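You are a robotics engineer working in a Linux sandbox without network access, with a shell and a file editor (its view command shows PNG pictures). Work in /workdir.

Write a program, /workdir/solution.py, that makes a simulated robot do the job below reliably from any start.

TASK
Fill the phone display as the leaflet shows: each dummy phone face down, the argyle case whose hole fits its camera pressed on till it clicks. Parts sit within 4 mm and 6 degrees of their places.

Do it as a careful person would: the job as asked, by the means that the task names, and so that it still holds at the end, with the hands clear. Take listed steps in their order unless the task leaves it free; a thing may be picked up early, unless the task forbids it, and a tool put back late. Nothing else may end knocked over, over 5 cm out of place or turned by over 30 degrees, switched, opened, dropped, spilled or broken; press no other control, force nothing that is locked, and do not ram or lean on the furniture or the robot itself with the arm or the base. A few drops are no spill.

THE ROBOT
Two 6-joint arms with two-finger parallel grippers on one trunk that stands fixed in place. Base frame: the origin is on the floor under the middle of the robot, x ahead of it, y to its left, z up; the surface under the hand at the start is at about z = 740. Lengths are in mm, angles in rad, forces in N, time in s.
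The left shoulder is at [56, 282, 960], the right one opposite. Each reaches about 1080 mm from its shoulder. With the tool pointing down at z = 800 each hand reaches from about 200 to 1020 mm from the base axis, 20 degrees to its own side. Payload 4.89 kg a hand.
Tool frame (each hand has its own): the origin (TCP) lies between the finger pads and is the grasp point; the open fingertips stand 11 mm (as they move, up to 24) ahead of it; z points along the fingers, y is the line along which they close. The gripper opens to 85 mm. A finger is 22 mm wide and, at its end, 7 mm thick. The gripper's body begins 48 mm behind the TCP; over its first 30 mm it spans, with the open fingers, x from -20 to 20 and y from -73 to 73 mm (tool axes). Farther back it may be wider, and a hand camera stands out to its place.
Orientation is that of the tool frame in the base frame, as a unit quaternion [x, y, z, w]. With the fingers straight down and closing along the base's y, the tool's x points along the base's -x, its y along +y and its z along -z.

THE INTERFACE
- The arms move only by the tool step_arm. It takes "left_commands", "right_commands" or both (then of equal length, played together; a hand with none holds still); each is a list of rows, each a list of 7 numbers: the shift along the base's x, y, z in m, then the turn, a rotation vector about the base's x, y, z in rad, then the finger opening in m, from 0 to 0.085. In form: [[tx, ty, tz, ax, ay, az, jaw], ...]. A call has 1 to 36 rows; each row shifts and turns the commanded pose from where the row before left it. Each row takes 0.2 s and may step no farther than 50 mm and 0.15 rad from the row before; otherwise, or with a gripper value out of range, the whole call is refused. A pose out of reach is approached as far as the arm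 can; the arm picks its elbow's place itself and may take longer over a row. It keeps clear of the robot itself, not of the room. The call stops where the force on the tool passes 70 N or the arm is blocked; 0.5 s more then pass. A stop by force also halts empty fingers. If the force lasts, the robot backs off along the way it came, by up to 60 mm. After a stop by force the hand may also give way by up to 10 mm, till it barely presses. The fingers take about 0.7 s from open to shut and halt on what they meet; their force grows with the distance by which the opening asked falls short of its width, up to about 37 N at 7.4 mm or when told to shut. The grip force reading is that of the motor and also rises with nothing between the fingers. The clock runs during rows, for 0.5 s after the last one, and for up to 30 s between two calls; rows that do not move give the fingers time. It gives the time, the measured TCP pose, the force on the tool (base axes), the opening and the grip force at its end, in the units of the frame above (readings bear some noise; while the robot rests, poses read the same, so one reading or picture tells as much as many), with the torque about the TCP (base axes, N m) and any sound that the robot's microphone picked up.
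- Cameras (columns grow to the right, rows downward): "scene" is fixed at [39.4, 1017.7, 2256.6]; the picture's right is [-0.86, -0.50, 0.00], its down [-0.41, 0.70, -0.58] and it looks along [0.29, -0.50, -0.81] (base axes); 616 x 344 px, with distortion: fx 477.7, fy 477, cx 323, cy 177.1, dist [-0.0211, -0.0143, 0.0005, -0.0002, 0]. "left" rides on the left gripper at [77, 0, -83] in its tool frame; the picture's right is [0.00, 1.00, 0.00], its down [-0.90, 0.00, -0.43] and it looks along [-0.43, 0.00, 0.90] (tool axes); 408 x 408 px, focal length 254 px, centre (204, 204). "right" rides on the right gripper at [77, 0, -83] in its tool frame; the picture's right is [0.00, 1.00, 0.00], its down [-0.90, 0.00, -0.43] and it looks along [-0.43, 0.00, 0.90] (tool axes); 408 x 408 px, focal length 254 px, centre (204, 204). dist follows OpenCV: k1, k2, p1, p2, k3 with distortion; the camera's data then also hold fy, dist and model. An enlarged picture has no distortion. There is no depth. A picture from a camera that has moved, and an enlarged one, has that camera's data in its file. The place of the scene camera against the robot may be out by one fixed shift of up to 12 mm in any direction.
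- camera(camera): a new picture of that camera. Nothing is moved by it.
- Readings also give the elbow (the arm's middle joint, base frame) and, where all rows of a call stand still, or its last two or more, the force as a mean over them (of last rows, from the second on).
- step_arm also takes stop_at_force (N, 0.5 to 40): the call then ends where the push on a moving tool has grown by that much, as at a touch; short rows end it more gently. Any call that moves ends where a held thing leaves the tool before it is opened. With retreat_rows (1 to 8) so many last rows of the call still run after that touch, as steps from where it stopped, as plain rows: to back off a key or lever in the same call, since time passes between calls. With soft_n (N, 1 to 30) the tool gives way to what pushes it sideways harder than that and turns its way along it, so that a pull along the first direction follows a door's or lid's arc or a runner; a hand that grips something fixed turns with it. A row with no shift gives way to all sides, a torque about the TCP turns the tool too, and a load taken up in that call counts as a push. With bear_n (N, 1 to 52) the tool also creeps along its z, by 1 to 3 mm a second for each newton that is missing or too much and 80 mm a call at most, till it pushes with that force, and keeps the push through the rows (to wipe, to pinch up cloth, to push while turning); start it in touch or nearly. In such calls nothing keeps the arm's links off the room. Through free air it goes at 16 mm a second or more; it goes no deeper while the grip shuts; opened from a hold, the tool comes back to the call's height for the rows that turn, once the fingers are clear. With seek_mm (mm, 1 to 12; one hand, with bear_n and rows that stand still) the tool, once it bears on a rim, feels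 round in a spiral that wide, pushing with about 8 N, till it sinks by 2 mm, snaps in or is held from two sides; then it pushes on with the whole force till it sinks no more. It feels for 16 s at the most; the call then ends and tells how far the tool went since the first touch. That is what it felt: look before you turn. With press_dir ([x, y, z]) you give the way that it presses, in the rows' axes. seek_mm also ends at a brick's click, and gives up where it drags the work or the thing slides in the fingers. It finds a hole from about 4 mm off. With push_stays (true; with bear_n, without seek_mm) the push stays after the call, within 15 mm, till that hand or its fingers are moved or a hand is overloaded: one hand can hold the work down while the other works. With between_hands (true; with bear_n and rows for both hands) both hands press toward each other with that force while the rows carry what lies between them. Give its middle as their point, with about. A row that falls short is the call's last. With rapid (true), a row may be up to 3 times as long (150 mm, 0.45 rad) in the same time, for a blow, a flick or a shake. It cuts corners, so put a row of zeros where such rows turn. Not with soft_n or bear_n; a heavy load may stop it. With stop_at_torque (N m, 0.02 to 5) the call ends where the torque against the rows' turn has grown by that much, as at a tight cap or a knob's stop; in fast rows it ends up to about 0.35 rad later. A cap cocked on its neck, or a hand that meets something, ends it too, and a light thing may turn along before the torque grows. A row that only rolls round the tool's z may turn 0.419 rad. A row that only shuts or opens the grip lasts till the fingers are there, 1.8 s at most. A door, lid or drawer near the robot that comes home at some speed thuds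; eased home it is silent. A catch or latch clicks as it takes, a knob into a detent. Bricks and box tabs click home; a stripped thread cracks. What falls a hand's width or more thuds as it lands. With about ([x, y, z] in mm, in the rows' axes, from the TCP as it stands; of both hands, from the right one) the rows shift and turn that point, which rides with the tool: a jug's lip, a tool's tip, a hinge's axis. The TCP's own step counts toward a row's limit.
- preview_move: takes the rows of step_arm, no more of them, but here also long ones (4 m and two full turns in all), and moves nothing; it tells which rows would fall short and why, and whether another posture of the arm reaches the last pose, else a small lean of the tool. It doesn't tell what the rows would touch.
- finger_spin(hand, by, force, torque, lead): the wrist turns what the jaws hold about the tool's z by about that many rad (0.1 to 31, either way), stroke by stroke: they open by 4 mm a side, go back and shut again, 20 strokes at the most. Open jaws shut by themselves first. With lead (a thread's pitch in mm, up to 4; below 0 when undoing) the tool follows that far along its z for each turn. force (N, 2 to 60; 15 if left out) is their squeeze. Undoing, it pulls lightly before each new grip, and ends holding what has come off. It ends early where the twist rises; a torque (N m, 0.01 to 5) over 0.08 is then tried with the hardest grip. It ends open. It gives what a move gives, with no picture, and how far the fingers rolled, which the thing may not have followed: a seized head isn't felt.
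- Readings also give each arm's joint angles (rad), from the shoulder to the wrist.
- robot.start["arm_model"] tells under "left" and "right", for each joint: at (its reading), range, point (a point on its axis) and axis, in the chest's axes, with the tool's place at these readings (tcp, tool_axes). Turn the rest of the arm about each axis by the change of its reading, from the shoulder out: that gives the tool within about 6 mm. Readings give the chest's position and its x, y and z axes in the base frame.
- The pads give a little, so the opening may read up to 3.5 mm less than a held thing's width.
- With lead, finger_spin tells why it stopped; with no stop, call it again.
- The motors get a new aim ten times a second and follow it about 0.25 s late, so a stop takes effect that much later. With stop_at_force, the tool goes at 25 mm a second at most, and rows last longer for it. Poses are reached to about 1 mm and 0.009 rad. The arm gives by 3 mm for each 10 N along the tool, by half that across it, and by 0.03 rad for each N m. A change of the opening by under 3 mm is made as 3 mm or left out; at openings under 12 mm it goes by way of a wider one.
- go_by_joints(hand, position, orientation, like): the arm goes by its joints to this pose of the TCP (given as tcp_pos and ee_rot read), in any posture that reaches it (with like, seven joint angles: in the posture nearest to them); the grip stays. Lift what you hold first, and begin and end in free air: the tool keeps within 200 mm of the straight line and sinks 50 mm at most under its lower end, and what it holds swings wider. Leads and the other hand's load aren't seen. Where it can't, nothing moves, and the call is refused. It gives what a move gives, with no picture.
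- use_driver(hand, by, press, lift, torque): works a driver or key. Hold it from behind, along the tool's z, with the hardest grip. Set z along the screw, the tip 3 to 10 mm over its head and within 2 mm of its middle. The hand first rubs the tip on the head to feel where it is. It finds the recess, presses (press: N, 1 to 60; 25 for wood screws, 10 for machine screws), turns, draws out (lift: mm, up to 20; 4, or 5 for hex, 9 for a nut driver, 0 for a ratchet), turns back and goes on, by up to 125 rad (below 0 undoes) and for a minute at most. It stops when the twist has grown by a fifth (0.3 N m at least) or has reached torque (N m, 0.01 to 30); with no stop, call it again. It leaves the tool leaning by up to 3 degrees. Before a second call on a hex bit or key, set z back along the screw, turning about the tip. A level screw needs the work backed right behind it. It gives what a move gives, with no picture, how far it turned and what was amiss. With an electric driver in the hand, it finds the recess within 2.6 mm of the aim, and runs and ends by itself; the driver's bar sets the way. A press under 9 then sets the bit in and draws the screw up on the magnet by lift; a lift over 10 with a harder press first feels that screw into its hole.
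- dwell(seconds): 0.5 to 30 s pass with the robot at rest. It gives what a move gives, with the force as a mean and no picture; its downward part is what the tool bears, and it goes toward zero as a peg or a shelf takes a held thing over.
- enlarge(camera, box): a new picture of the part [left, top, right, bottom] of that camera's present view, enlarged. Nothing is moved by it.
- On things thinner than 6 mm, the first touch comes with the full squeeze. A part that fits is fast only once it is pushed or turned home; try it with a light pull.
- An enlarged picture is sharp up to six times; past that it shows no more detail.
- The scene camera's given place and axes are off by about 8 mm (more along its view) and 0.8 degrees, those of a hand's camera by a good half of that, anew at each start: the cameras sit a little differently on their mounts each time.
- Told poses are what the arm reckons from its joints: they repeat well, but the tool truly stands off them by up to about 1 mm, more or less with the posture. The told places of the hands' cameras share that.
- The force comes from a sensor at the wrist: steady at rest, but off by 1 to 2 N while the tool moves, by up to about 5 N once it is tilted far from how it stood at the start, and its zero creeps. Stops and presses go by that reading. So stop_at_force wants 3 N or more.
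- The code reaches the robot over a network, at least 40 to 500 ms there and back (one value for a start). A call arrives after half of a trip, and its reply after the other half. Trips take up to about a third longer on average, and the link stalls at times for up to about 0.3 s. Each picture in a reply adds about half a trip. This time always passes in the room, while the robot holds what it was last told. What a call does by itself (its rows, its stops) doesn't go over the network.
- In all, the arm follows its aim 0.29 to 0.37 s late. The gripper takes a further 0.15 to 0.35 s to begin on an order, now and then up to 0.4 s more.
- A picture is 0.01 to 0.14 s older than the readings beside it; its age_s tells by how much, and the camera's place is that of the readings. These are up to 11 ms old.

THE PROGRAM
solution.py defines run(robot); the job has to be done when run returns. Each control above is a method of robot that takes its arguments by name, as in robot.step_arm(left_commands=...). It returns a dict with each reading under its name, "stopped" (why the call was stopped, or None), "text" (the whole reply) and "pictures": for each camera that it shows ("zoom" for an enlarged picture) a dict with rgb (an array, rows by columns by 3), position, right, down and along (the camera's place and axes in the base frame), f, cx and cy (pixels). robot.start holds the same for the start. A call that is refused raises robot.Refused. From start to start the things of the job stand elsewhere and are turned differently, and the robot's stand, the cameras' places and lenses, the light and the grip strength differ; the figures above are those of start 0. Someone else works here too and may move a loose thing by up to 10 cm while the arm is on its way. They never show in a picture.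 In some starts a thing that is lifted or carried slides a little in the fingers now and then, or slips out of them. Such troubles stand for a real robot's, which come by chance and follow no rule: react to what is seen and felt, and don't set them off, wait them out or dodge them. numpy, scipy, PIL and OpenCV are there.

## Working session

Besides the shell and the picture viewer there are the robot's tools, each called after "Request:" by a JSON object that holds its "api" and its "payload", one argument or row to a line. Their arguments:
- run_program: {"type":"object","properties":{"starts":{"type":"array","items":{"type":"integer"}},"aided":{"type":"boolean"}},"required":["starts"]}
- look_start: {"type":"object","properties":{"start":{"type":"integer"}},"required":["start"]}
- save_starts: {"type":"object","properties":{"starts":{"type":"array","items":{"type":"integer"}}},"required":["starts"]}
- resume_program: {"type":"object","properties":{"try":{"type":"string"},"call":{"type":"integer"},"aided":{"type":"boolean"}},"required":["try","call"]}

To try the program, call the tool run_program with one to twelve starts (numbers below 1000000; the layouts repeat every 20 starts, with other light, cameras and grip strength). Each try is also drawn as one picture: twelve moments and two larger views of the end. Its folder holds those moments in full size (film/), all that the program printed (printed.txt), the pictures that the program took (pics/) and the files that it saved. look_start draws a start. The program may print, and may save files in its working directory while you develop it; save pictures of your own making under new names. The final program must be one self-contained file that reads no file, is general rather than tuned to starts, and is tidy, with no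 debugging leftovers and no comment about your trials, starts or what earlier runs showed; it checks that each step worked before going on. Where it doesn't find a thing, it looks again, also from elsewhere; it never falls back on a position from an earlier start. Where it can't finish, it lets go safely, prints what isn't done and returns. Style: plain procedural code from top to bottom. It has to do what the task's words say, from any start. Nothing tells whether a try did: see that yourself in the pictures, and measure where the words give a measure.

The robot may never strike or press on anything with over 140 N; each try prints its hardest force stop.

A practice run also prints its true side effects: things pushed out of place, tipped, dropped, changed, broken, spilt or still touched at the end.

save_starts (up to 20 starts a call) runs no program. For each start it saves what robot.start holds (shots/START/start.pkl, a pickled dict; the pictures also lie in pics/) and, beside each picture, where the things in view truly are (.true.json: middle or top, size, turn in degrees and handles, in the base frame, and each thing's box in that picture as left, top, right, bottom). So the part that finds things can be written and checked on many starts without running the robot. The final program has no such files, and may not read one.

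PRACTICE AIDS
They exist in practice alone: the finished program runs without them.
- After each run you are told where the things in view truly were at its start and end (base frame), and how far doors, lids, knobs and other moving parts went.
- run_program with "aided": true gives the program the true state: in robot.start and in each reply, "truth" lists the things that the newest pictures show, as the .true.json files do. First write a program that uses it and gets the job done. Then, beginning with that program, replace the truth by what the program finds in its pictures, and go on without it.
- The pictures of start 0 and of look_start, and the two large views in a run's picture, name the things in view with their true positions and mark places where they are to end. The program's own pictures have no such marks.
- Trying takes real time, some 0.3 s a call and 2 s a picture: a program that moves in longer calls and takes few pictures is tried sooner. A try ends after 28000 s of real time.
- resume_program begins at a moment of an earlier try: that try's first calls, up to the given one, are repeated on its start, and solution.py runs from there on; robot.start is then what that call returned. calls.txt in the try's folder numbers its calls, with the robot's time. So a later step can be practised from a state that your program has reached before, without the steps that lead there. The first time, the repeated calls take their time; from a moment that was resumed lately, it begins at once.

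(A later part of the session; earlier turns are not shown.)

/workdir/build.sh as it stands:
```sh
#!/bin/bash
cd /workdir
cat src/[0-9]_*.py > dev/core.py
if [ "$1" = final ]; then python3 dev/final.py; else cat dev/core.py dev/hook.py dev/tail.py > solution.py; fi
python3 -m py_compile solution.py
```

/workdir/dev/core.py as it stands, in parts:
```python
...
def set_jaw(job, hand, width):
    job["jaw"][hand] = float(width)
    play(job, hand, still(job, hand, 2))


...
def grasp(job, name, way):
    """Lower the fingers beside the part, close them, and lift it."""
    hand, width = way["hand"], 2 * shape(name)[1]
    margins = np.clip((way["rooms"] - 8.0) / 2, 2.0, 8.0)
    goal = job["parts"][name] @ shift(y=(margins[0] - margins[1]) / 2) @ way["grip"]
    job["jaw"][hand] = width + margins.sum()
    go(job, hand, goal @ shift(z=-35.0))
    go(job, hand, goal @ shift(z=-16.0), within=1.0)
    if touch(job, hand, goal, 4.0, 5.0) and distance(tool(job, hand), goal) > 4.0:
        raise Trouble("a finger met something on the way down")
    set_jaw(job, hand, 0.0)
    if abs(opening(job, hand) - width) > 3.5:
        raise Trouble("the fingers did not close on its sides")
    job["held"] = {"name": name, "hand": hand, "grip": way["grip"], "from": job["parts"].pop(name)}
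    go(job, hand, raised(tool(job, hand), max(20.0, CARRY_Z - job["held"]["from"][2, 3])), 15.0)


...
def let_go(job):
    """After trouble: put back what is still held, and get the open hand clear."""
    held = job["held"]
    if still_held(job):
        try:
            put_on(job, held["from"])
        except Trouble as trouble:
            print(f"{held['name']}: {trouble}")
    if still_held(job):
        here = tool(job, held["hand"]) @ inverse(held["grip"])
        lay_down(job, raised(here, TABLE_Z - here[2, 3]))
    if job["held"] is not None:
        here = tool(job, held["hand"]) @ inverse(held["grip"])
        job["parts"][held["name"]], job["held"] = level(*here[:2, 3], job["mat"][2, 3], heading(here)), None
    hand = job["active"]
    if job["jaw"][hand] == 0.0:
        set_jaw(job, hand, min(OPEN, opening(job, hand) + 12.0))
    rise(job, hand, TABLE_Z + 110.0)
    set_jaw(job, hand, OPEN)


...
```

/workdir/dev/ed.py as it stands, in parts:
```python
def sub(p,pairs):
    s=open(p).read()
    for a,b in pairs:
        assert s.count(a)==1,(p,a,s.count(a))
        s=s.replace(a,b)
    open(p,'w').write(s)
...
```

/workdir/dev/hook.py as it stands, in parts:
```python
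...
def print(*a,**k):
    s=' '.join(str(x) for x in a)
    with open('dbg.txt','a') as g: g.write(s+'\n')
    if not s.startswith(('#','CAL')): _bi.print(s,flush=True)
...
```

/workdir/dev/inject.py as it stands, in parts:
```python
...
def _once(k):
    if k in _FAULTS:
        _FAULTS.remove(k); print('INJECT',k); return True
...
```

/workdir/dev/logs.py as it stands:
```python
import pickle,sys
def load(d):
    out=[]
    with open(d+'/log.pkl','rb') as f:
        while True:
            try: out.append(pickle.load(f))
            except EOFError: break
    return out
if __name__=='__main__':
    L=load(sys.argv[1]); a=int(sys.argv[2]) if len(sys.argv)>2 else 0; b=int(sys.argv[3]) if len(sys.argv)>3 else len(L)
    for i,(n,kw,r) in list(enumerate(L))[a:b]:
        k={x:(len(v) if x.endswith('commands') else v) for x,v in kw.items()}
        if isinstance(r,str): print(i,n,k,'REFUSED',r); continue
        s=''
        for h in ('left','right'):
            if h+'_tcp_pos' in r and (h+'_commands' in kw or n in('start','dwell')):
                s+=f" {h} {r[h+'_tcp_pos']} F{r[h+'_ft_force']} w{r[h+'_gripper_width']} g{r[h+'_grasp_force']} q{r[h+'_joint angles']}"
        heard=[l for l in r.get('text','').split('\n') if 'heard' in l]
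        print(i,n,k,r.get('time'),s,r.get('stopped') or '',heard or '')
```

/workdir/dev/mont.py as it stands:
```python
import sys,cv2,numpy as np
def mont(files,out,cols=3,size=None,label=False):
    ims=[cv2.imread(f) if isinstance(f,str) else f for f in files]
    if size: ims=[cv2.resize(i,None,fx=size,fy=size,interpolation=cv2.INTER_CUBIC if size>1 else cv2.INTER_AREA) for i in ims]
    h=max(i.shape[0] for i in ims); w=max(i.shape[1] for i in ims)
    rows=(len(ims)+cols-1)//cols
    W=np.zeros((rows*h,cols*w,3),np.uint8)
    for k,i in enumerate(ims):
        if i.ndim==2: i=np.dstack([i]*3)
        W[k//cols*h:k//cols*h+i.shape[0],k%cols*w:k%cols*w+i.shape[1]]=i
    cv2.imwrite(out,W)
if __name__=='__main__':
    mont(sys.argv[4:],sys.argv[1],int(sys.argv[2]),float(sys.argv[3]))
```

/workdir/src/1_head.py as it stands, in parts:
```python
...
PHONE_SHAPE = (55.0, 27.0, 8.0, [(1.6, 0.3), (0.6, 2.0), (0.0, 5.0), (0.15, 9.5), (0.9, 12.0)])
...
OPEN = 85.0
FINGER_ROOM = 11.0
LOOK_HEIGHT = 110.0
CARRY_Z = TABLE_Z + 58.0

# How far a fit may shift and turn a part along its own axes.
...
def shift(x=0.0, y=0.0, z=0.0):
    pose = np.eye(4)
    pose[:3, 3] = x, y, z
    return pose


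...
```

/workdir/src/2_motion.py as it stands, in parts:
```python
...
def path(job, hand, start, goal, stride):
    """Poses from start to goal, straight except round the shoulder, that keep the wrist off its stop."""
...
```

View /workdir/runs/026_start2001/film.png

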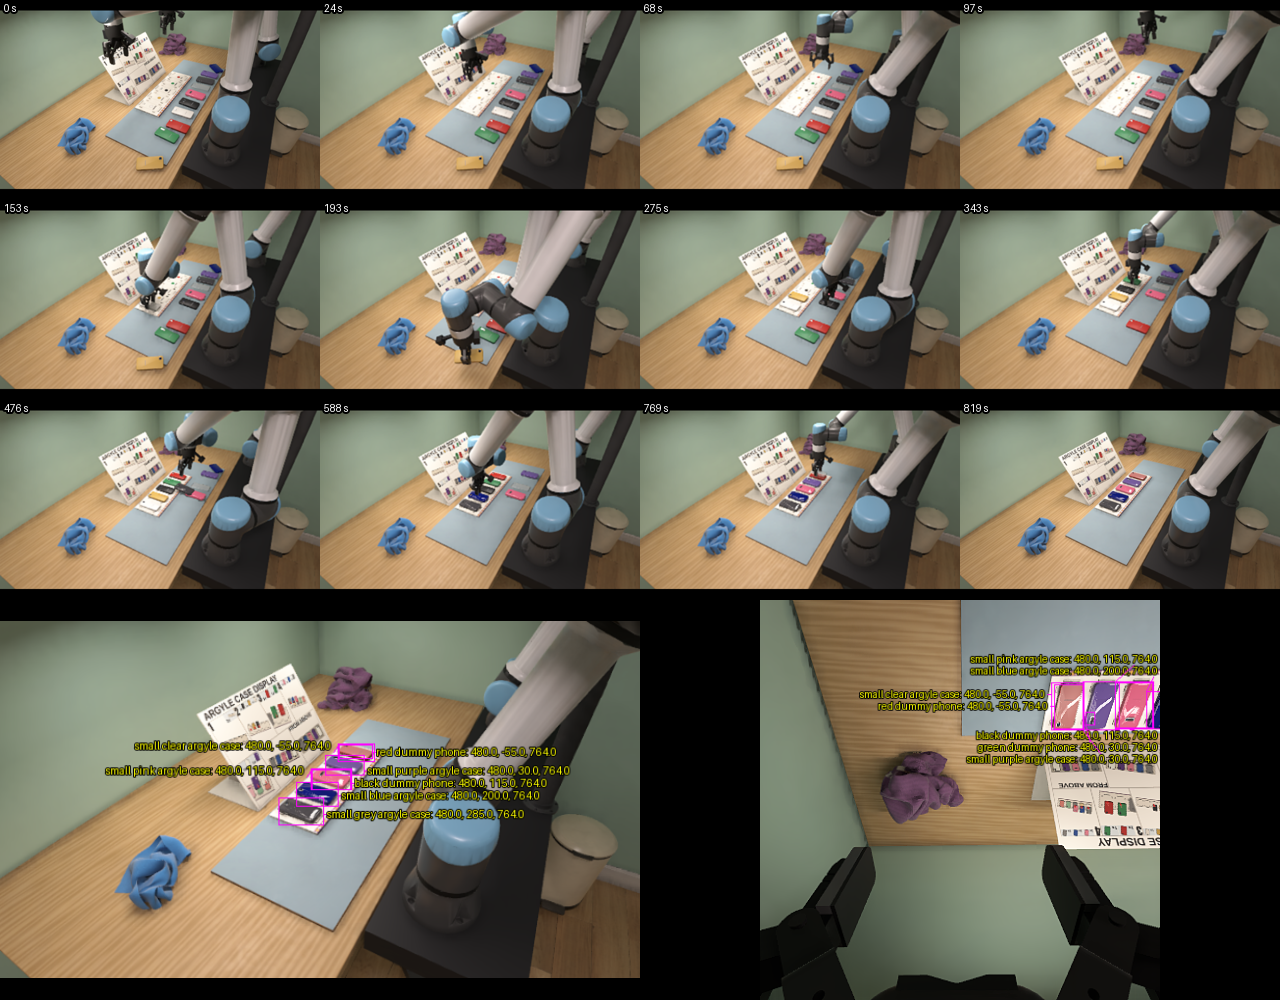

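Request:
{"api": "run_program", "payload": {
  "starts": [7006,8007,9008,10009,11010,12011,13012]
}}

```text
start 7006: the program ran to its end; ended at 660 s after 413 calls; force stops 0; side effects: none; picture: runs/027_start7006/film.png
truly, at the start (base frame, mm): white dummy phone middle [403.0, 247.0, 755.0], turned -87.0 degrees; gold dummy phone middle [446.0, 566.0, 754.0], turned 22.0 degrees; black dummy phone middle [403.0, 161.0, 755.0], turned -92.0 degrees; green dummy phone middle [403.0, 419.0, 755.0], turned -93.0 degrees; red dummy phone middle [403.0, 333.0, 755.0], turned -89.0 degrees; small grey argyle case middle [403.0, -103.0, 754.0], turned -87.0 degrees; small blue argyle case middle [348.0, -320.0, 753.0], turned -44.0 degrees; small pink argyle case middle [403.0, 69.0, 754.0], turned -92.0 degrees; small purple argyle case middle [403.0, -189.0, 754.0], turned -91.0 degrees; small clear argyle case middle [371.0, -21.0, 754.0], turned 95.0 degrees; leaflet middle [790.0, 115.0, 873.0], turned -90.0 degrees; phone display middle [573.0, 115.0, 755.0], turned -90.0 degrees; blue polishing cloth middle [759.0, 624.0, 758.0], its own corners [[699.0, 697.0, 749.0], [737.0, 615.0, 741.0], [746.0, 569.0, 744.0], [812.0, 704.0, 741.0]], 26% lying open; phone work mat middle [495.0, 115.0, 744.0], turned -90.0 degrees
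truly, at the end (base frame, mm): black dummy phone middle [580.0, 115.0, 764.0], turned -90.0 degrees; green dummy phone middle [580.0, 30.0, 764.0], turned -90.0 degrees; red dummy phone middle [580.0, -55.0, 764.0], turned -90.0 degrees; small grey argyle case middle [580.0, 284.0, 764.0], turned -90.0 degrees; small blue argyle case middle [580.0, 200.0, 764.0], turned -90.0 degrees; small pink argyle case middle [580.0, 115.0, 764.0], turned -90.0 degrees; small purple argyle case middle [580.0, 30.0, 764.0], turned -90.0 degrees; small clear argyle case middle [580.0, -55.0, 764.0], turned -90.0 degrees
The display is filled.

start 8007: the program ran to its end; ended at 698 s after 407 calls; force stops 0; side effects: none; picture: runs/027_start8007/film.png
truly, at the start (base frame, mm): white dummy phone middle [403.0, 147.0, 755.0], turned -87.0 degrees; gold dummy phone middle [491.0, 438.0, 755.0], turned -162.0 degrees; black dummy phone middle [403.0, 61.0, 755.0], turned -92.0 degrees; green dummy phone middle [403.0, 319.0, 755.0], turned -93.0 degrees; red dummy phone middle [403.0, 233.0, 755.0], turned -89.0 degrees; small grey argyle case middle [403.0, -203.0, 754.0], turned -87.0 degrees; small pink argyle case middle [403.0, -31.0, 754.0], turned -92.0 degrees; small purple argyle case middle [415.0, -309.0, 754.0], turned -77.0 degrees; small clear argyle case middle [403.0, -117.0, 754.0], turned -88.0 degrees; phone display middle [573.0, 15.0, 755.0], turned -90.0 degrees; leaflet middle [832.0, 2.0, 873.0], turned -88.0 degrees; phone work mat middle [495.0, 15.0, 744.0], turned -90.0 degrees; purple t-shirt middle [818.0, -568.0, 784.0], its own corners (two of the hem, then the upper outer ends) [[912.0, -560.0, 743.0], [808.0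, -587.0, 742.0], [899.0, -439.0, 752.0], [887.0, -627.0, 741.0]], the middle of its top edge [708.0, -536.0, 744.0], 12% lying open
truly, at the end (base frame, mm): white dummy phone middle [580.0, 186.0, 764.0], turned -90.0 degrees; gold dummy phone middle [580.0, 100.0, 764.0], turned -90.0 degrees; black dummy phone middle [580.0, 15.0, 764.0], turned -90.0 degrees; green dummy phone middle [580.0, -70.0, 764.0], turned -90.0 degrees; red dummy phone middle [580.0, -154.0, 764.0], turned -90.0 degrees; small grey argyle case middle [580.0, 186.0, 764.0], turned -90.0 degrees; small blue argyle case middle [580.0, 100.0, 764.0], turned -90.0 degrees; small pink argyle case middle [580.0, 15.0, 764.0], turned -90.0 degrees; small purple argyle case middle [580.0, -70.0, 764.0], turned -90.0 degrees; small clear argyle case middle [580.0, -154.0, 764.0], turned -90.0 degrees
The display is filled.

start 9008: the program ran to its end; ended at 765 s after 413 calls; force stops 0; side effects: none; picture: runs/027_start9008/film.png
truly, at the start (base frame, mm): white dummy phone middle [403.0, 247.0, 755.0], turned -87.0 degrees; gold dummy phone middle [418.0, 594.0, 752.0], turned -151.0 degrees; black dummy phone middle [403.0, 161.0, 755.0], turned -92.0 degrees; green dummy phone middle [403.0, 419.0, 755.0], turned -93.0 degrees; red dummy phone middle [403.0, 333.0, 755.0], turned -89.0 degrees; small grey argyle case middle [403.0, -103.0, 754.0], turned -87.0 degrees; small blue argyle case middle [365.0, -297.0, 754.0], turned -167.0 degrees; small pink argyle case middle [403.0, 69.0, 754.0], turned -92.0 degrees; small purple argyle case middle [403.0, -189.0, 754.0], turned -91.0 degrees; small clear argyle case middle [403.0, -17.0, 754.0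], turned -88.0 degrees; blue polishing cloth middle [758.0, 624.0, 758.0], its own corners [[699.0, 697.0, 749.0], [737.0, 615.0, 741.0], [746.0, 569.0, 744.0], [812.0, 704.0, 741.0]], 26% lying open; phone display middle [573.0, 115.0, 755.0], turned -90.0 degrees; phone work mat middle [495.0, 115.0, 744.0], turned -90.0 degrees; leaflet middle [790.0, 115.0, 873.0], turned -90.0 degrees; purple t-shirt middle [818.0, -467.0, 784.0], its own corners (two of the hem, then the upper outer ends) [[912.0, -459.0, 743.0], [808.0, -486.0, 742.0], [899.0, -339.0, 752.0], [887.0, -527.0, 741.0]], the middle of its top edge [708.0, -435.0, 744.0], 12% lying open
truly, at the end (base frame, mm): black dummy phone middle [580.0, 115.0, 764.0], turned -90.0 degrees; green dummy phone middle [580.0, 30.0, 764.0], turned -90.0 degrees; red dummy phone middle [580.0, -55.0, 764.0], turned -90.0 degrees; small grey argyle case middle [580.0, 285.0, 764.0], turned -89.0 degrees; small blue argyle case middle [580.0, 201.0, 764.0], turned -90.0 degrees; small pink argyle case middle [580.0, 115.0, 764.0], turned -90.0 degrees; small purple argyle case middle [580.0, 30.0, 764.0], turned -90.0 degrees; small clear argyle case middle [580.0, -55.0, 764.0], turned -90.0 degrees
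The display is filled.

start 10009: the program ran to its end; ended at 663 s after 419 calls; force stops 0; side effects: none; picture: runs/027_start10009/film.png
truly, at the start (base frame, mm): white dummy phone middle [403.0, 247.0, 755.0], turned -87.0 degrees; gold dummy phone middle [313.0, 539.0, 752.0], turned 179.0 degrees; black dummy phone middle [403.0, 161.0, 755.0], turned -92.0 degrees; green dummy phone middle [403.0, 419.0, 755.0], turned -93.0 degrees; red dummy phone middle [403.0, 333.0, 755.0], turned -89.0 degrees; small grey argyle case middle [403.0, -103.0, 754.0], turned -87.0 degrees; small blue argyle case middle [382.0, -310.0, 754.0], turned 165.0 degrees; small pink argyle case middle [403.0, 69.0, 754.0], turned -92.0 degrees; small purple argyle case middle [403.0, -189.0, 754.0], turned -91.0 degrees; small clear argyle case middle [403.0, -17.0, 754.0], turned -88.0 degrees; phone display middle [573.0, 115.0, 755.0], turned -90.0 degrees; leaflet middle [790.0, 115.0, 873.0], turned -90.0 degrees; phone work mat middle [495.0, 115.0, 744.0], turned -90.0 degrees; blue polishing cloth middle [759.0, 624.0, 758.0], its own corners [[699.0, 697.0, 749.0], [737.0, 615.0, 741.0], [746.0, 569.0, 744.0], [812.0, 704.0, 741.0]], 26% lying open
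truly, at the end (base frame, mm): black dummy phone middle [580.0, 115.0, 764.0], turned -90.0 degrees; green dummy phone middle [580.0, 31.0, 764.0], turned -90.0 degrees; red dummy phone middle [581.0, -55.0, 764.0], turned -90.0 degrees; small grey argyle case middle [580.0, 285.0, 764.0], turned -90.0 degrees; small blue argyle case middle [580.0, 200.0, 764.0], turned -90.0 degrees; small pink argyle case middle [580.0, 115.0, 764.0], turned -90.0 degrees; small purple argyle case middle [580.0, 31.0, 764.0], turned -90.0 degrees; small clear argyle case middle [581.0, -55.0, 764.0], turned -90.0 degrees
The display is filled.

start 11010: the program ran to its end; ended at 793 s after 448 calls; force stops 0; side effects: none; picture: runs/027_start11010/film.png
truly, at the start (base frame, mm): white dummy phone middle [353.0, 97.0, 755.0], turned -87.0 degrees; gold dummy phone middle [319.0, 400.0, 755.0], turned 169.0 degrees; black dummy phone middle [353.0, 11.0, 755.0], turned -92.0 degrees; green dummy phone middle [353.0, 269.0, 755.0], turned -93.0 degrees; red dummy phone middle [353.0, 183.0, 755.0], turned -89.0 degrees; small grey argyle case middle [353.0, -253.0, 754.0], turned -87.0 degrees; small blue argyle case middle [377.0, -473.0, 754.0], turned 121.0 degrees; small pink argyle case middle [353.0, -81.0, 754.0], turned -92.0 degrees; small purple argyle case middle [353.0, -339.0, 754.0], turned -91.0 degrees; small clear argyle case middle [353.0, -167.0, 754.0], turned -88.0 degrees; phone display middle [523.0, -35.0, 755.0], turned -90.0 degrees; purple t-shirt middle [768.0, -618.0, 784.0], its own corners (two of the hem, then the upper outer ends) [[862.0, -610.0, 743.0], [758.0, -637.0, 742.0], [849.0, -489.0, 752.0], [837.0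, -677.0, 741.0]], the middle of its top edge [658.0, -586.0, 744.0], 12% lying open; leaflet middle [789.0, -23.0, 873.0], turned -93.0 degrees; phone work mat middle [445.0, -35.0, 744.0], turned -90.0 degrees
truly, at the end (base frame, mm): white dummy phone middle [530.0, 136.0, 764.0], turned -90.0 degrees; gold dummy phone middle [530.0, 51.0, 764.0], turned -90.0 degrees; black dummy phone middle [530.0, -35.0, 764.0], turned -90.0 degrees; green dummy phone middle [530.0, -120.0, 764.0], turned -90.0 degrees; red dummy phone middle [530.0, -205.0, 764.0], turned -90.0 degrees; small grey argyle case middle [530.0, 136.0, 764.0], turned -90.0 degrees; small blue argyle case middle [530.0, 51.0, 764.0], turned -90.0 degrees; small pink argyle case middle [530.0, -35.0, 764.0], turned -90.0 degrees; small purple argyle case middle [530.0, -120.0, 764.0], turned -90.0 degrees; small clear argyle case middle [530.0, -205.0, 764.0], turned -90.0 degrees
gold phone: the right arm was stopped: stopped in row 7 (right hand): the held thing left the tool; the commanded pose is now the measured one
green phone: it does not lie as it did
The display is filled.

start 12011: the program ran to its end; ended at 703 s after 421 calls; force stops 0; side effects: none; picture: runs/027_start12011/film.png
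truly, at the start (base frame, mm): white dummy phone middle [403.0, 297.0, 755.0], turned -87.0 degrees; gold dummy phone middle [386.0, 644.0, 752.0], turned 8.0 degrees; black dummy phone middle [403.0, 211.0, 755.0], turned -92.0 degrees; green dummy phone middle [403.0, 469.0, 755.0], turned -93.0 degrees; red dummy phone middle [403.0, 383.0, 755.0], turned -89.0 degrees; small grey argyle case middle [403.0, -53.0, 754.0], turned -87.0 degrees; small blue argyle case middle [352.0, -269.0, 752.0], turned -105.0 degrees; small pink argyle case middle [403.0, 119.0, 754.0], turned -92.0 degrees; small purple argyle case middle [403.0, -139.0, 754.0], turned -91.0 degrees; small clear argyle case middle [403.0, 33.0, 754.0], turned -88.0 degrees; phone display middle [573.0, 165.0, 755.0], turned -90.0 degrees; phone work mat middle [495.0, 165.0, 744.0], turned -90.0 degrees; leaflet middle [790.0, 165.0, 873.0], turned -90.0 degrees; purple t-shirt middle [818.0, -418.0, 784.0], its own corners (two of the hem, then the upper outer ends) [[912.0, -410.0, 743.0], [808.0, -437.0, 742.0], [899.0, -289.0, 752.0], [887.0, -477.0, 741.0]], the middle of its top edge [708.0, -386.0, 744.0], 12% lying open
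truly, at the end (base frame, mm): black dummy phone middle [580.0, 165.0, 764.0], turned -90.0 degrees; green dummy phone middle [581.0, 81.0, 764.0], turned -90.0 degrees; red dummy phone middle [580.0, -4.0, 764.0], turned -90.0 degrees; small grey argyle case middle [581.0, 335.0, 764.0], turned -90.0 degrees; small blue argyle case middle [581.0, 250.0, 764.0], turned -90.0 degrees; small pink argyle case middle [580.0, 165.0, 764.0], turned -90.0 degrees; small purple argyle case middle [581.0, 81.0, 764.0], turned -90.0 degrees; small clear argyle case middle [580.0, -4.0, 764.0], turned -90.0 degrees
The display is filled.

start 13012: the program ran to its end; ended at 695 s after 435 calls; force stops 0; side effects: none; picture: runs/027_start13012/film.png
truly, at the start (base frame, mm): white dummy phone middle [353.0, 147.0, 755.0], turned -87.0 degrees; gold dummy phone middle [362.0, 427.0, 755.0], turned 173.0 degrees; black dummy phone middle [353.0, 61.0, 755.0], turned -92.0 degrees; green dummy phone middle [353.0, 319.0, 755.0], turned -93.0 degrees; red dummy phone middle [353.0, 233.0, 755.0], turned -89.0 degrees; small grey argyle case middle [352.0, -232.0, 754.0], turned -176.0 degrees; small blue argyle case middle [357.0, -447.0, 751.0], turned 84.0 degrees; small pink argyle case middle [321.0, -19.0, 754.0], turned 80.0 degrees; small purple argyle case middle [337.0, -336.0, 754.0], turned -88.0 degrees; small clear argyle case middle [353.0, -117.0, 754.0], turned -88.0 degrees; leaflet middle [740.0, 15.0, 873.0], turned -90.0 degrees; phone display middle [523.0, 15.0, 755.0], turned -90.0 degrees; phone work mat middle [445.0, 15.0, 744.0], turned -90.0 degrees; purple t-shirt middle [769.0, -567.0, 784.0], its own corners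 (two of the hem, then the upper outer ends) [[862.0, -559.0, 743.0], [758.0, -586.0, 742.0], [849.0, -439.0, 752.0], [837.0, -627.0, 741.0]], the middle of its top edge [658.0, -535.0, 744.0], 12% lying open
truly, at the end (base frame, mm): white dummy phone middle [530.0, 186.0, 764.0], turned -90.0 degrees; gold dummy phone middle [530.0, 101.0, 764.0], turned -90.0 degrees; black dummy phone middle [530.0, 15.0, 764.0], turned -90.0 degrees; green dummy phone middle [530.0, -69.0, 764.0], turned -90.0 degrees; red dummy phone middle [530.0, -154.0, 764.0], turned -90.0 degrees; small grey argyle case middle [530.0, 186.0, 764.0], turned -90.0 degrees; small blue argyle case middle [530.0, 101.0, 764.0], turned -90.0 degrees; small pink argyle case middle [530.0, 15.0, 764.0], turned -90.0 degrees; small purple argyle case middle [530.0, -69.0, 764.0], turned -90.0 degrees; small clear argyle case middle [530.0, -154.0, 764.0], turned -90.0 degrees
blue case: it does not lie as it did
The display is filled.
```

Request:
{"api": "run_program", "payload": {
  "starts": [14013,15014,16015,17016,18017,19018,20019]
}}

```text
start 14013: the program ran to its end; ended at 676 s after 416 calls; force stops 0; side effects: none; picture: runs/028_start14013/film.png
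truly, at the start (base frame, mm): white dummy phone middle [303.0, 297.0, 755.0], turned -87.0 degrees; gold dummy phone middle [332.0, 610.0, 754.0], turned -3.0 degrees; black dummy phone middle [303.0, 211.0, 755.0], turned -92.0 degrees; green dummy phone middle [303.0, 469.0, 755.0], turned -93.0 degrees; red dummy phone middle [328.0, 373.0, 755.0], turned -88.0 degrees; small grey argyle case middle [303.0, -53.0, 754.0], turned -87.0 degrees; small blue argyle case middle [242.0, -284.0, 752.0], turned -87.0 degrees; small pink argyle case middle [303.0, 119.0, 754.0], turned -92.0 degrees; small purple argyle case middle [303.0, -139.0, 754.0], turned -91.0 degrees; small clear argyle case middle [303.0, 33.0, 754.0], turned -88.0 degrees; leaflet middle [690.0, 165.0, 873.0], turned -90.0 degrees; phone display middle [473.0, 165.0, 755.0], turned -90.0 degrees; phone work mat middle [395.0, 165.0, 744.0], turned -90.0 degrees; blue polishing cloth middle [659.0, 674.0, 758.0], its own corners [[599.0, 747.0, 749.0], [637.0, 665.0, 741.0], [646.0, 619.0, 744.0], [712.0, 754.0, 741.0]], 26% lying open
truly, at the end (base frame, mm): white dummy phone middle [480.0, 335.0, 764.0], turned -90.0 degrees; gold dummy phone middle [481.0, 250.0, 764.0], turned -90.0 degrees; black dummy phone middle [480.0, 165.0, 764.0], turned -90.0 degrees; green dummy phone middle [480.0, 80.0, 764.0], turned -90.0 degrees; red dummy phone middle [480.0, -5.0, 764.0], turned -90.0 degrees; small grey argyle case middle [480.0, 335.0, 764.0], turned -90.0 degrees; small blue argyle case middle [481.0, 250.0, 764.0], turned -90.0 degrees; small pink argyle case middle [480.0, 165.0, 764.0], turned -90.0 degrees; small purple argyle case middle [480.0, 80.0, 764.0], turned -90.0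 degrees; small clear argyle case middle [480.0, -5.0, 764.0], turned -90.0 degrees
The display is filled.

start 15014: the program ran to its end; ended at 742 s after 411 calls; force stops 0; side effects: none; picture: runs/028_start15014/film.png
truly, at the start (base frame, mm): white dummy phone middle [403.0, 147.0, 755.0], turned -87.0 degrees; gold dummy phone middle [402.0, 491.0, 752.0], turned -15.0 degrees; black dummy phone middle [403.0, 61.0, 755.0], turned -92.0 degrees; green dummy phone middle [403.0, 319.0, 755.0], turned -93.0 degrees; red dummy phone middle [403.0, 233.0, 755.0], turned -89.0 degrees; small grey argyle case middle [403.0, -203.0, 754.0], turned -87.0 degrees; small blue argyle case middle [431.0, -405.0, 754.0], turned 28.0 degrees; small pink argyle case middle [403.0, -31.0, 754.0], turned -92.0 degrees; small purple argyle case middle [403.0, -289.0, 754.0], turned -91.0 degrees; small clear argyle case middle [403.0, -117.0, 754.0], turned -88.0 degrees; leaflet middle [790.0, 15.0, 873.0], turned -90.0 degrees; phone display middle [573.0, 15.0, 755.0], turned -90.0 degrees; phone work mat middle [495.0, 15.0, 744.0], turned -90.0 degrees; blue polishing cloth middle [759.0, 524.0, 758.0], its own corners [[699.0, 597.0, 749.0], [737.0, 515.0, 741.0], [746.0, 469.0, 744.0], [812.0, 604.0, 741.0]], 26% lying open
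truly, at the end (base frame, mm): white dummy phone middle [580.0, 185.0, 764.0], turned -90.0 degrees; gold dummy phone middle [580.0, 100.0, 764.0], turned -90.0 degrees; black dummy phone middle [580.0, 15.0, 764.0], turned -90.0 degrees; red dummy phone middle [580.0, -154.0, 764.0], turned -90.0 degrees; small grey argyle case middle [580.0, 185.0, 764.0], turned -90.0 degrees; small blue argyle case middle [580.0, 100.0, 764.0], turned -90.0 degrees; small pink argyle case middle [580.0, 15.0, 764.0], turned -90.0 degrees; small purple argyle case middle [580.0, -70.0, 764.0], turned -90.0 degrees; small clear argyle case middle [580.0, -154.0, 764.0], turned -90.0 degrees
The display is filled.

start 16015: the program ran to its end; ended at 692 s after 453 calls; force stops 0; side effects: none; picture: runs/028_start16015/film.png
truly, at the start (base frame, mm): white dummy phone middle [453.0, 297.0, 755.0], turned -87.0 degrees; gold dummy phone middle [513.0, 622.0, 753.0], turned 136.0 degrees; black dummy phone middle [453.0, 211.0, 755.0], turned -92.0 degrees; green dummy phone middle [453.0, 469.0, 755.0], turned -93.0 degrees; red dummy phone middle [468.0, 388.0, 755.0], turned -97.0 degrees; small grey argyle case middle [453.0, -53.0, 754.0], turned -87.0 degrees; small blue argyle case middle [432.0, -256.0, 754.0], turned -34.0 degrees; small pink argyle case middle [453.0, 119.0, 754.0], turned -92.0 degrees; small purple argyle case middle [453.0, -139.0, 754.0], turned -91.0 degrees; small clear argyle case middle [453.0, 33.0, 754.0], turned -88.0 degrees; phone display middle [623.0, 165.0, 755.0], turned -90.0 degrees; phone work mat middle [545.0, 165.0, 744.0], turned -90.0 degrees; leaflet middle [881.0, 178.0, 873.0], turned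 -89.0 degrees
truly, at the end (base frame, mm): black dummy phone middle [630.0, 165.0, 764.0], turned -90.0 degrees; green dummy phone middle [630.0, 80.0, 764.0], turned -90.0 degrees; red dummy phone middle [631.0, -4.0, 764.0], turned -90.0 degrees; small grey argyle case middle [630.0, 335.0, 764.0], turned -90.0 degrees; small blue argyle case middle [630.0, 251.0, 764.0], turned -90.0 degrees; small pink argyle case middle [630.0, 165.0, 764.0], turned -90.0 degrees; small purple argyle case middle [630.0, 80.0, 764.0], turned -90.0 degrees; small clear argyle case middle [631.0, -4.0, 764.0], turned -90.0 degrees
white phone: it does not lie as it did
The display is filled.

start 17016: the program ran to its end; ended at 699 s after 417 calls; force stops 0; side effects: none; picture: runs/028_start17016/film.png
truly, at the start (base frame, mm): white dummy phone middle [603.0, 247.0, 755.0], turned -87.0 degrees; gold dummy phone middle [571.0, 560.0, 754.0], turned -10.0 degrees; black dummy phone middle [603.0, 161.0, 755.0], turned -92.0 degrees; green dummy phone middle [603.0, 419.0, 755.0], turned -93.0 degrees; red dummy phone middle [569.0, 337.0, 755.0], turned -76.0 degrees; small grey argyle case middle [603.0, -103.0, 754.0], turned -87.0 degrees; small blue argyle case middle [580.0, -318.0, 754.0], turned 12.0 degrees; small pink argyle case middle [603.0, 69.0, 754.0], turned -92.0 degrees; small purple argyle case middle [603.0, -189.0, 754.0], turned -91.0 degrees; small clear argyle case middle [603.0, -17.0, 754.0], turned -88.0 degrees; phone display middle [773.0, 115.0, 755.0], turned -90.0 degrees; phone work mat middle [695.0, 115.0, 744.0], turned -90.0 degrees; leaflet middle [1033.0, 146.0, 873.0], turned -91.0 degrees
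truly, at the end (base frame, mm): black dummy phone middle [780.0, 115.0, 764.0], turned -90.0 degrees; green dummy phone middle [781.0, 30.0, 764.0], turned -90.0 degrees; red dummy phone middle [781.0, -55.0, 764.0], turned -90.0 degrees; small grey argyle case middle [780.0, 285.0, 764.0], turned -90.0 degrees; small blue argyle case middle [781.0, 200.0, 764.0], turned -90.0 degrees; small pink argyle case middle [780.0, 115.0, 764.0], turned -90.0 degrees; small purple argyle case middle [781.0, 30.0, 764.0], turned -90.0 degrees; small clear argyle case middle [781.0, -55.0, 764.0], turned -90.0 degrees
The display is filled.

start 18017: the program ran to its end; ended at 764 s after 485 calls; force stops 0; side effects: none; picture: runs/028_start18017/film.png
truly, at the start (base frame, mm): white dummy phone middle [703.0, 247.0, 755.0], turned -87.0 degrees; gold dummy phone middle [686.0, 534.0, 755.0], turned 162.0 degrees; black dummy phone middle [703.0, 161.0, 755.0], turned -92.0 degrees; green dummy phone middle [703.0, 419.0, 755.0], turned -93.0 degrees; red dummy phone middle [703.0, 333.0, 755.0], turned -89.0 degrees; small grey argyle case middle [703.0, -103.0, 754.0], turned -87.0 degrees; small blue argyle case middle [655.0, -353.0, 752.0], turned -13.0 degrees; small pink argyle case middle [703.0, 69.0, 754.0], turned -92.0 degrees; small purple argyle case middle [714.0, -200.0, 754.0], turned -75.0 degrees; small clear argyle case middle [703.0, -17.0, 754.0], turned -88.0 degrees; phone work mat middle [795.0, 115.0, 744.0], turned -90.0 degrees; phone display middle [873.0, 115.0, 755.0], turned -90.0 degrees
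truly, at the end (base frame, mm): gold dummy phone middle [880.0, 200.0, 764.0], turned -90.0 degrees; black dummy phone middle [880.0, 114.0, 764.0], turned -90.0 degrees; green dummy phone middle [880.0, 30.0, 764.0], turned -90.0 degrees; red dummy phone middle [880.0, -55.0, 764.0], turned -90.0 degrees; small grey argyle case middle [880.0, 286.0, 764.0], turned -90.0 degrees; small blue argyle case middle [880.0, 200.0, 764.0], turned -90.0 degrees; small pink argyle case middle [880.0, 114.0, 764.0], turned -90.0 degrees; small purple argyle case middle [880.0, 30.0, 764.0], turned -90.0 degrees; small clear argyle case middle [880.0, -55.0, 764.0], turned -90.0 degrees
gold phone: the left arm was stopped: stopped in row 5 (left hand): the held thing left the tool; the commanded pose is now the measured one
red phone: the left arm was stopped: stopped in row 6 (left hand): the held thing left the tool; the commanded pose is now the measured one
The display is filled.

start 19018: the program ran to its end; ended at 669 s after 439 calls; force stops 1, the hardest at 70 N; side effects: none; picture: runs/028_start19018/film.png
truly, at the start (base frame, mm): white dummy phone middle [303.0, 247.0, 755.0], turned -87.0 degrees; gold dummy phone middle [339.0, 561.0, 754.0], turned 105.0 degrees; black dummy phone middle [303.0, 161.0, 755.0], turned -92.0 degrees; green dummy phone middle [303.0, 419.0, 755.0], turned -93.0 degrees; red dummy phone middle [303.0, 333.0, 755.0], turned -89.0 degrees; small grey argyle case middle [303.0, -103.0, 754.0], turned -87.0 degrees; small blue argyle case middle [300.0, -315.0, 754.0], turned 81.0 degrees; small pink argyle case middle [303.0, 69.0, 754.0], turned -92.0 degrees; small purple argyle case middle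 [303.0, -189.0, 754.0], turned -91.0 degrees; small clear argyle case middle [303.0, -17.0, 754.0], turned -88.0 degrees; leaflet middle [690.0, 115.0, 873.0], turned -90.0 degrees; phone display middle [473.0, 115.0, 755.0], turned -90.0 degrees; phone work mat middle [395.0, 115.0, 744.0], turned -90.0 degrees; blue polishing cloth middle [659.0, 624.0, 758.0], its own corners [[599.0, 697.0, 749.0], [637.0, 615.0, 741.0], [646.0, 569.0, 744.0], [712.0, 704.0, 741.0]], 26% lying open
truly, at the end (base frame, mm): black dummy phone middle [480.0, 115.0, 764.0], turned -90.0 degrees; green dummy phone middle [480.0, 30.0, 764.0], turned -90.0 degrees; red dummy phone middle [480.0, -54.0, 764.0], turned -90.0 degrees; small grey argyle case middle [480.0, 285.0, 764.0], turned -90.0 degrees; small blue argyle case middle [480.0, 200.0, 764.0], turned -90.0 degrees; small pink argyle case middle [480.0, 115.0, 764.0], turned -90.0 degrees; small purple argyle case middle [480.0, 30.0, 764.0], turned -90.0 degrees; small clear argyle case middle [480.0, -54.0, 764.0], turned -90.0 degrees
pink case: the fingers did not close on its sides
The display is filled.

start 20019: the program ran to its end; ended at 702 s after 419 calls; force stops 0; side effects: none; picture: runs/028_start20019/film.png
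truly, at the start (base frame, mm): white dummy phone middle [603.0, 247.0, 755.0], turned -87.0 degrees; gold dummy phone middle [594.0, 619.0, 747.0], turned -54.0 degrees; black dummy phone middle [603.0, 161.0, 755.0], turned -92.0 degrees; green dummy phone middle [603.0, 419.0, 755.0], turned -93.0 degrees; red dummy phone middle [603.0, 333.0, 755.0], turned -89.0 degrees; small grey argyle case middle [603.0, -103.0, 754.0], turned -87.0 degrees; small blue argyle case middle [569.0, -316.0, 754.0], turned -6.0 degrees; small pink argyle case middle [603.0, 69.0, 754.0], turned -92.0 degrees; small purple argyle case middle [692.0, -254.0, 754.0], turned -66.0 degrees; small clear argyle case middle [603.0, -17.0, 754.0], turned -88.0 degrees; phone work mat middle [695.0, 115.0, 744.0], turned -90.0 degrees; phone display middle [773.0, 115.0, 755.0], turned -90.0 degrees
truly, at the end (base frame, mm): black dummy phone middle [780.0, 115.0, 764.0], turned -90.0 degrees; green dummy phone middle [780.0, 30.0, 764.0], turned -90.0 degrees; red dummy phone middle [781.0, -55.0, 764.0], turned -90.0 degrees; small grey argyle case middle [781.0, 285.0, 764.0], turned -90.0 degrees; small blue argyle case middle [780.0, 200.0, 764.0], turned -90.0 degrees; small pink argyle case middle [780.0, 115.0, 764.0], turned -90.0 degrees; small purple argyle case middle [780.0, 30.0, 764.0], turned -90.0 degrees; small clear argyle case middle [781.0, -55.0, 764.0], turned -90.0 degrees
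The display is filled.
```

```bash
cd /workdir; cmp solution.py dev/final_v1.py && echo same; sed -n '300,302p' runs/028_start14013/calls.txt | cut -c1-200; for d in runs/02[678]_*; do echo "$(basename $d) slips=$(grep -c 'held thing left\|slipped' $d/printed.txt) other=$(grep -v -c 'held thing left\|slipped\|is filled' $d/printed.txt) $(tail -1 $d/printed.txt)"; done
```

```text
same
300 490.2 s step_arm
301 492.4 s step_arm
302 492.6 s camera
026_start1000 slips=0 other=0 The display is filled.
026_start2001 slips=2 other=0 The display is filled.
026_start3002 slips=0 other=0 The display is filled.
026_start4003 slips=0 other=0 The display is filled.
026_start5004 slips=0 other=1 The display is filled.
026_start6005 slips=0 other=0 The display is filled.
027_start10009 slips=0 other=0 The display is filled.
027_start11010 slips=1 other=1 The display is filled.
027_start12011 slips=0 other=0 The display is filled.
027_start13012 slips=0 other=1 The display is filled.
027_start7006 slips=0 other=0 The display is filled.
027_start8007 slips=0 other=0 The display is filled.
027_start9008 slips=0 other=0 The display is filled.
028_start14013 slips=0 other=0 The display is filled.
028_start15014 slips=0 other=0 The display is filled.
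028_start16015 slips=0 other=1 The display is filled.
028_start17016 slips=0 other=0 The display is filled.
028_start18017 slips=2 other=0 The display is filled.
028_start19018 slips=0 other=1 The display is filled.
028_start20019 slips=0 other=0 The display is filled.
```

```bash
cd /workdir; d=runs/028_start19018; ls $d; grep -v -E "s (step_arm|camera|preview_move)$" $d/calls.txt | head; ls $d/pics | sed -n '1,4p'; ls $d/pics | wc -l; awk 'NR>=292 && NR<=325{printf "%s:%s:%s ",$1,$2,substr($4,1,3)}' $d/calls.txt
```

```text
calls.txt
film
film.png
pics
printed.txt
solution.py
000_left.json
000_left.png
000_right.json
000_right.png
228
292:463.8:pre 293:465.7:ste 294:467.0:ste 295:467.1:cam 296:468.8:ste 297:469.9:ste 298:472.1:ste 299:473.9:ste 300:475.4:ste 301:477.3:ste 302:479.2:ste 303:481.4:ste 304:481.5:cam 305:482.3:pre 306:483.4:ste 307:485.4:ste 308:485.5:cam 309:488.5:ste 310:488.6:cam 311:490.7:ste 312:490.8:cam 313:492.1:pre 314:494.0:ste 315:495.4:ste 316:495.5:cam 317:497.2:ste 318:498.3:ste 319:499.4:ste 320:500.5:ste 321:502.8:ste 322:505.1:ste 323:507.2:ste 324:507.3:cam 325:510.2:ste 
```

```bash
cd /workdir; d=runs/028_start19018; ls $d/pics | grep png | awk '{printf "%s ",$1}' | cut -c1-60; n=$(awk '$4=="camera"{k++} $1==295{print k}' $d/calls.txt); echo; echo cam $n; python3 - <<E
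import sys,glob,cv2; sys.path.insert(0,'dev')
from mont import mont
P=sorted(glob.glob('$d/pics/*.png')); P=[p for p in P if not p.split('/')[-1].startswith('000')]
sel=[P[$n-1],P[$n+1],P[$n+4]]; print(sel)
mont([cv2.imread(p) for p in sel],'/tmp/m.png',3)
E
cat > solution.py <<'E'
def run(robot):
    s = robot.start
    for k in ("left_tcp_pos", "left_ft_force", "left_gripper_width", "right_tcp_pos", "right_ft_force", "right_gripper_width", "stopped"):
        print(k, s.get(k))
    print([(t["name"], t["centre"], t["yaw"]) for t in s.get("truth") or [] if "pink" in t["name"]])
E
```

```text
000_left.png 000_right.png 000_scene.png 009_left.png 011_ri

cam 79
['runs/028_start19018/pics/337_left.png', 'runs/028_start19018/pics/350_left.png', 'runs/028_start19018/pics/359_left.png']
```

View /tmp/m.png

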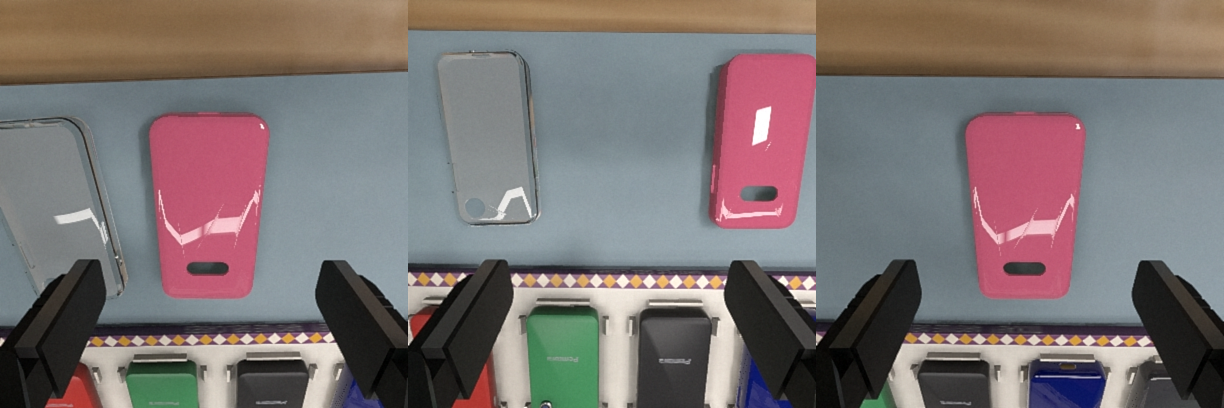

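Request:
{"api": "resume_program", "payload": {
  "try": "028_start19018",
  "call": 299,
  "aided": true
}}

```text
start 19018: the program ran to its end; ended at 474 s after 0 calls; force stops 1, the hardest at 70 N; side effects: none; picture: runs/029_start19018/film.png
truly, at the start (base frame, mm): white dummy phone middle [303.0, 247.0, 755.0], turned -87.0 degrees; gold dummy phone middle [339.0, 561.0, 754.0], turned 105.0 degrees; black dummy phone middle [303.0, 161.0, 755.0], turned -92.0 degrees; green dummy phone middle [303.0, 419.0, 755.0], turned -93.0 degrees; red dummy phone middle [303.0, 333.0, 755.0], turned -89.0 degrees; small grey argyle case middle [303.0, -103.0, 754.0], turned -87.0 degrees; small blue argyle case middle [300.0, -315.0, 754.0], turned 81.0 degrees; small pink argyle case middle [303.0, 69.0, 754.0], turned -92.0 degrees; small purple argyle case middle [303.0, -189.0, 754.0], turned -91.0 degrees; small clear argyle case middle [303.0, -17.0, 754.0], turned -88.0 degrees; leaflet middle [690.0, 115.0, 873.0], turned -90.0 degrees; phone display middle [473.0, 115.0, 755.0], turned -90.0 degrees; phone work mat middle [395.0, 115.0, 744.0], turned -90.0 degrees; blue polishing cloth middle [659.0, 624.0, 758.0], its own corners [[599.0, 697.0, 749.0], [637.0, 615.0, 741.0], [646.0, 569.0, 744.0], [712.0, 704.0, 741.0]], 26% lying open
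truly, at the end (base frame, mm): white dummy phone middle [480.0, 285.0, 764.0], turned -90.0 degrees; gold dummy phone middle [480.0, 200.0, 764.0], turned -90.0 degrees; black dummy phone middle [480.0, 114.0, 764.0], turned -90.0 degrees; green dummy phone middle [479.0, 30.0, 764.0], turned -90.0 degrees; red dummy phone middle [480.0, -55.0, 764.0], turned -90.0 degrees; small grey argyle case middle [480.0, 285.0, 764.0], turned -90.0 degrees; small blue argyle case middle [480.0, 200.0, 764.0], turned -90.0 degrees; small pink argyle case middle [303.0, 166.0, 754.0], turned -89.0 degrees; small purple argyle case middle [303.0, -189.0, 754.0], turned -91.0 degrees; small clear argyle case middle [303.0, -17.0, 754.0], turned -88.0 degrees; phone work mat middle [395.0, 115.0, 744.0], turned -90.0 degrees; phone display middle [473.0, 115.0, 755.0], turned -90.0 degrees; leaflet middle [690.0, 115.0, 873.0], turned -90.0 degrees
left_tcp_pos [302.9, 70.1, 771.7]
left_ft_force [0.4, -0.1, 0.4]
left_gripper_width 0.0
right_tcp_pos [399.1, -328.7, 1349.2]
right_ft_force [0.6, 0.7, 0.5]
right_gripper_width 84.9
stopped stopped in row 1 (left hand): the force on the tool passed its limit at 70 N (the readings are from after the stop); the commanded pose is now the measured one
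[('small pink argyle case', [303.0, 166.0, 754.0], -89.0)]
```

```bash
cd /workdir; python3 - <<'E'
import sys,glob; sys.path.insert(0,'dev')
from ed import sub
sub('src/1_head.py',[('FINGER_ROOM = 11.0\n','FINGER_ROOM = 11.0\n# Enough for the full grip. Empty fingers that shut any farther would reach down into the mat.\nSQUEEZE = 11.0\n')])
sub('src/7_handling.py',[('    set_jaw(job, hand, 0.0)\n','    set_jaw(job, hand, width - SQUEEZE)\n'),
('    if job["jaw"][hand] == 0.0:\n','    if job["jaw"][hand] < 2 * PHONE_SHAPE[1]:\n')])
open('dev/inject.py','a').write('''
_grasp=grasp
def grasp(job,name,way):
    if name=='pink case' and _once('absent'): job['parts'][name]=job['parts'][name]@shift(0,97)
    _grasp(job,name,way)
''')
E
grep -n '0\.0)$' src/7_handling.py; ./build.sh; (cat dev/core.py; echo "FAULTS=['absent']"; cat dev/inject.py dev/hook.py dev/tail.py) > solution.py; python3 -m py_compile solution.py
```

```text
91:    lift_off(job, hand, 30.0)
132:    rise(job, hand, TABLE_Z + 110.0)
140:        pose = spot @ turn("z", flip) @ grip_pose(20.0, along, pitch, clearance=0.0)
145:    set_jaw(job, hand, 20.0)
170:    lift_off(job, hand, 40.0)
221:    lift_off(job, hand, 40.0)
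```

Request:
{"api": "run_program", "payload": {
  "starts": [38],
  "aided": true
}}

```text
start 38: the program ran to its end; ended at 732 s after 459 calls; force stops 0; side effects: none; picture: runs/030_start38/film.png
truly, at the start (base frame, mm): white dummy phone middle [303.0, 247.0, 755.0], turned -87.0 degrees; gold dummy phone middle [339.0, 561.0, 754.0], turned 105.0 degrees; black dummy phone middle [303.0, 161.0, 755.0], turned -92.0 degrees; green dummy phone middle [303.0, 419.0, 755.0], turned -93.0 degrees; red dummy phone middle [303.0, 333.0, 755.0], turned -89.0 degrees; small grey argyle case middle [303.0, -103.0, 754.0], turned -87.0 degrees; small blue argyle case middle [300.0, -315.0, 754.0], turned 81.0 degrees; small pink argyle case middle [303.0, 69.0, 754.0], turned -92.0 degrees; small purple argyle case middle [303.0, -189.0, 754.0], turned -91.0 degrees; small clear argyle case middle [303.0, -17.0, 754.0], turned -88.0 degrees; leaflet middle [690.0, 115.0, 873.0], turned -90.0 degrees; phone display middle [473.0, 115.0, 755.0], turned -90.0 degrees; phone work mat middle [395.0, 115.0, 744.0], turned -90.0 degrees
truly, at the end (base frame, mm): black dummy phone middle [480.0, 115.0, 764.0], turned -90.0 degrees; green dummy phone middle [480.0, 30.0, 764.0], turned -90.0 degrees; red dummy phone middle [480.0, -55.0, 764.0], turned -90.0 degrees; small grey argyle case middle [481.0, 285.0, 764.0], turned -90.0 degrees; small blue argyle case middle [480.0, 199.0, 764.0], turned -90.0 degrees; small pink argyle case middle [480.0, 115.0, 764.0], turned -90.0 degrees; small purple argyle case middle [480.0, 30.0, 764.0], turned -90.0 degrees; small clear argyle case middle [480.0, -55.0, 764.0], turned -90.0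 degrees
gold phone: the left arm was stopped: stopped in row 7 (left hand): the held thing left the tool; the commanded pose is now the measured one
INJECT absent
pink case: the fingers did not close on its sides
The display is filled.
CPU 50.6
```

```bash
cd /workdir; python3 dev/summ.py runs/030_start38 | cut -c1-190; python3 - <<'E'
import sys; sys.path.insert(0,'dev')
from logs import load
for d in ('runs/022_start38','runs/030_start38'):
    o=[]
    for n,kw,r in load(d):
        for h in('left','right'):
            c=kw.get(h+'_commands')
            if n=='step_arm' and c and len(c)==2 and not any(c[0][:6]) and (c[0][6]==0 or .04<c[0][6]<.05): o.append((r[h+'_gripper_width'],r[h+'_grasp_force'],r[h+'_ft_force'][2]))
    print(d,o)
E
```

```text
runs/030_start38 inspect[1.  0.5 1.1 0.8] grip[3.7 0.8 1.9 0.9] pocket[1.  0.9 1.5 1.1] F3@205 [] snaps 5 []
   gold phone: the left arm was stopped: stopped in row 7 (left hand): the held thing left the tool; the commande
   ! #282 grip    blue case    (296.4 -315.0 797.8) h171.7 s1.1 err(-3.7 -0.0 -1.7) dh0.7 T1 rel(3.8 0.8 -0.2 -0.4 0.6 0.1) 0.73 0.82 [0.79 0.87 0.89 0.86]
   slip? #282 grip    blue case    (296.4 -315.0 797.8) h171.7 s1.1 err(-3.7 -0.0 -1.7) dh0.7 T1 rel(3.8 0.8 -0.2 -0.4 0.6 0.1) 0.73 0.82 [0.79 0.87 0.89 0.86]
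   ! #284 grip    blue case    (479.1 198.6 797.6) h0.8 s0.2 err(3.1 0.6 -1.9) dh0.8 T1 rel(-0.5 -0.6 -0.2 0.0 -0.0 0.3) 0.79 0.63 [0.8  0.87 0.53 0.86]
   INJECT absent
   pink case: the fingers did not close on its sides
runs/022_start38 [(54.4, 29.6, 2.3), (54.4, 30.0, 3.5), (54.0, 29.6, 0.6), (54.0, 29.3, 0.6), (54.0, 29.4, 3.4), (58.0, 29.5, 1.1), (58.0, 29.4, 0.5), (58.0, 29.4, 0.4), (58.0, 29.3, 0.8), (58.0, 29.8, 0.4)]
runs/030_start38 [(54.0, 29.0, 0.9), (54.0, 29.5, 0.5), (54.0, 30.0, 0.9), (54.0, 29.8, 1.1), (54.0, 29.7, 1.3), (54.0, 30.0, 2.4), (58.0, 29.2, 1.5), (58.0, 29.1, 0.9), (47.2, 0.0, 0.9), (58.0, 29.0, 0.2), (58.0, 30.0, 1.2), (58.0, 29.9, 1.2)]
```

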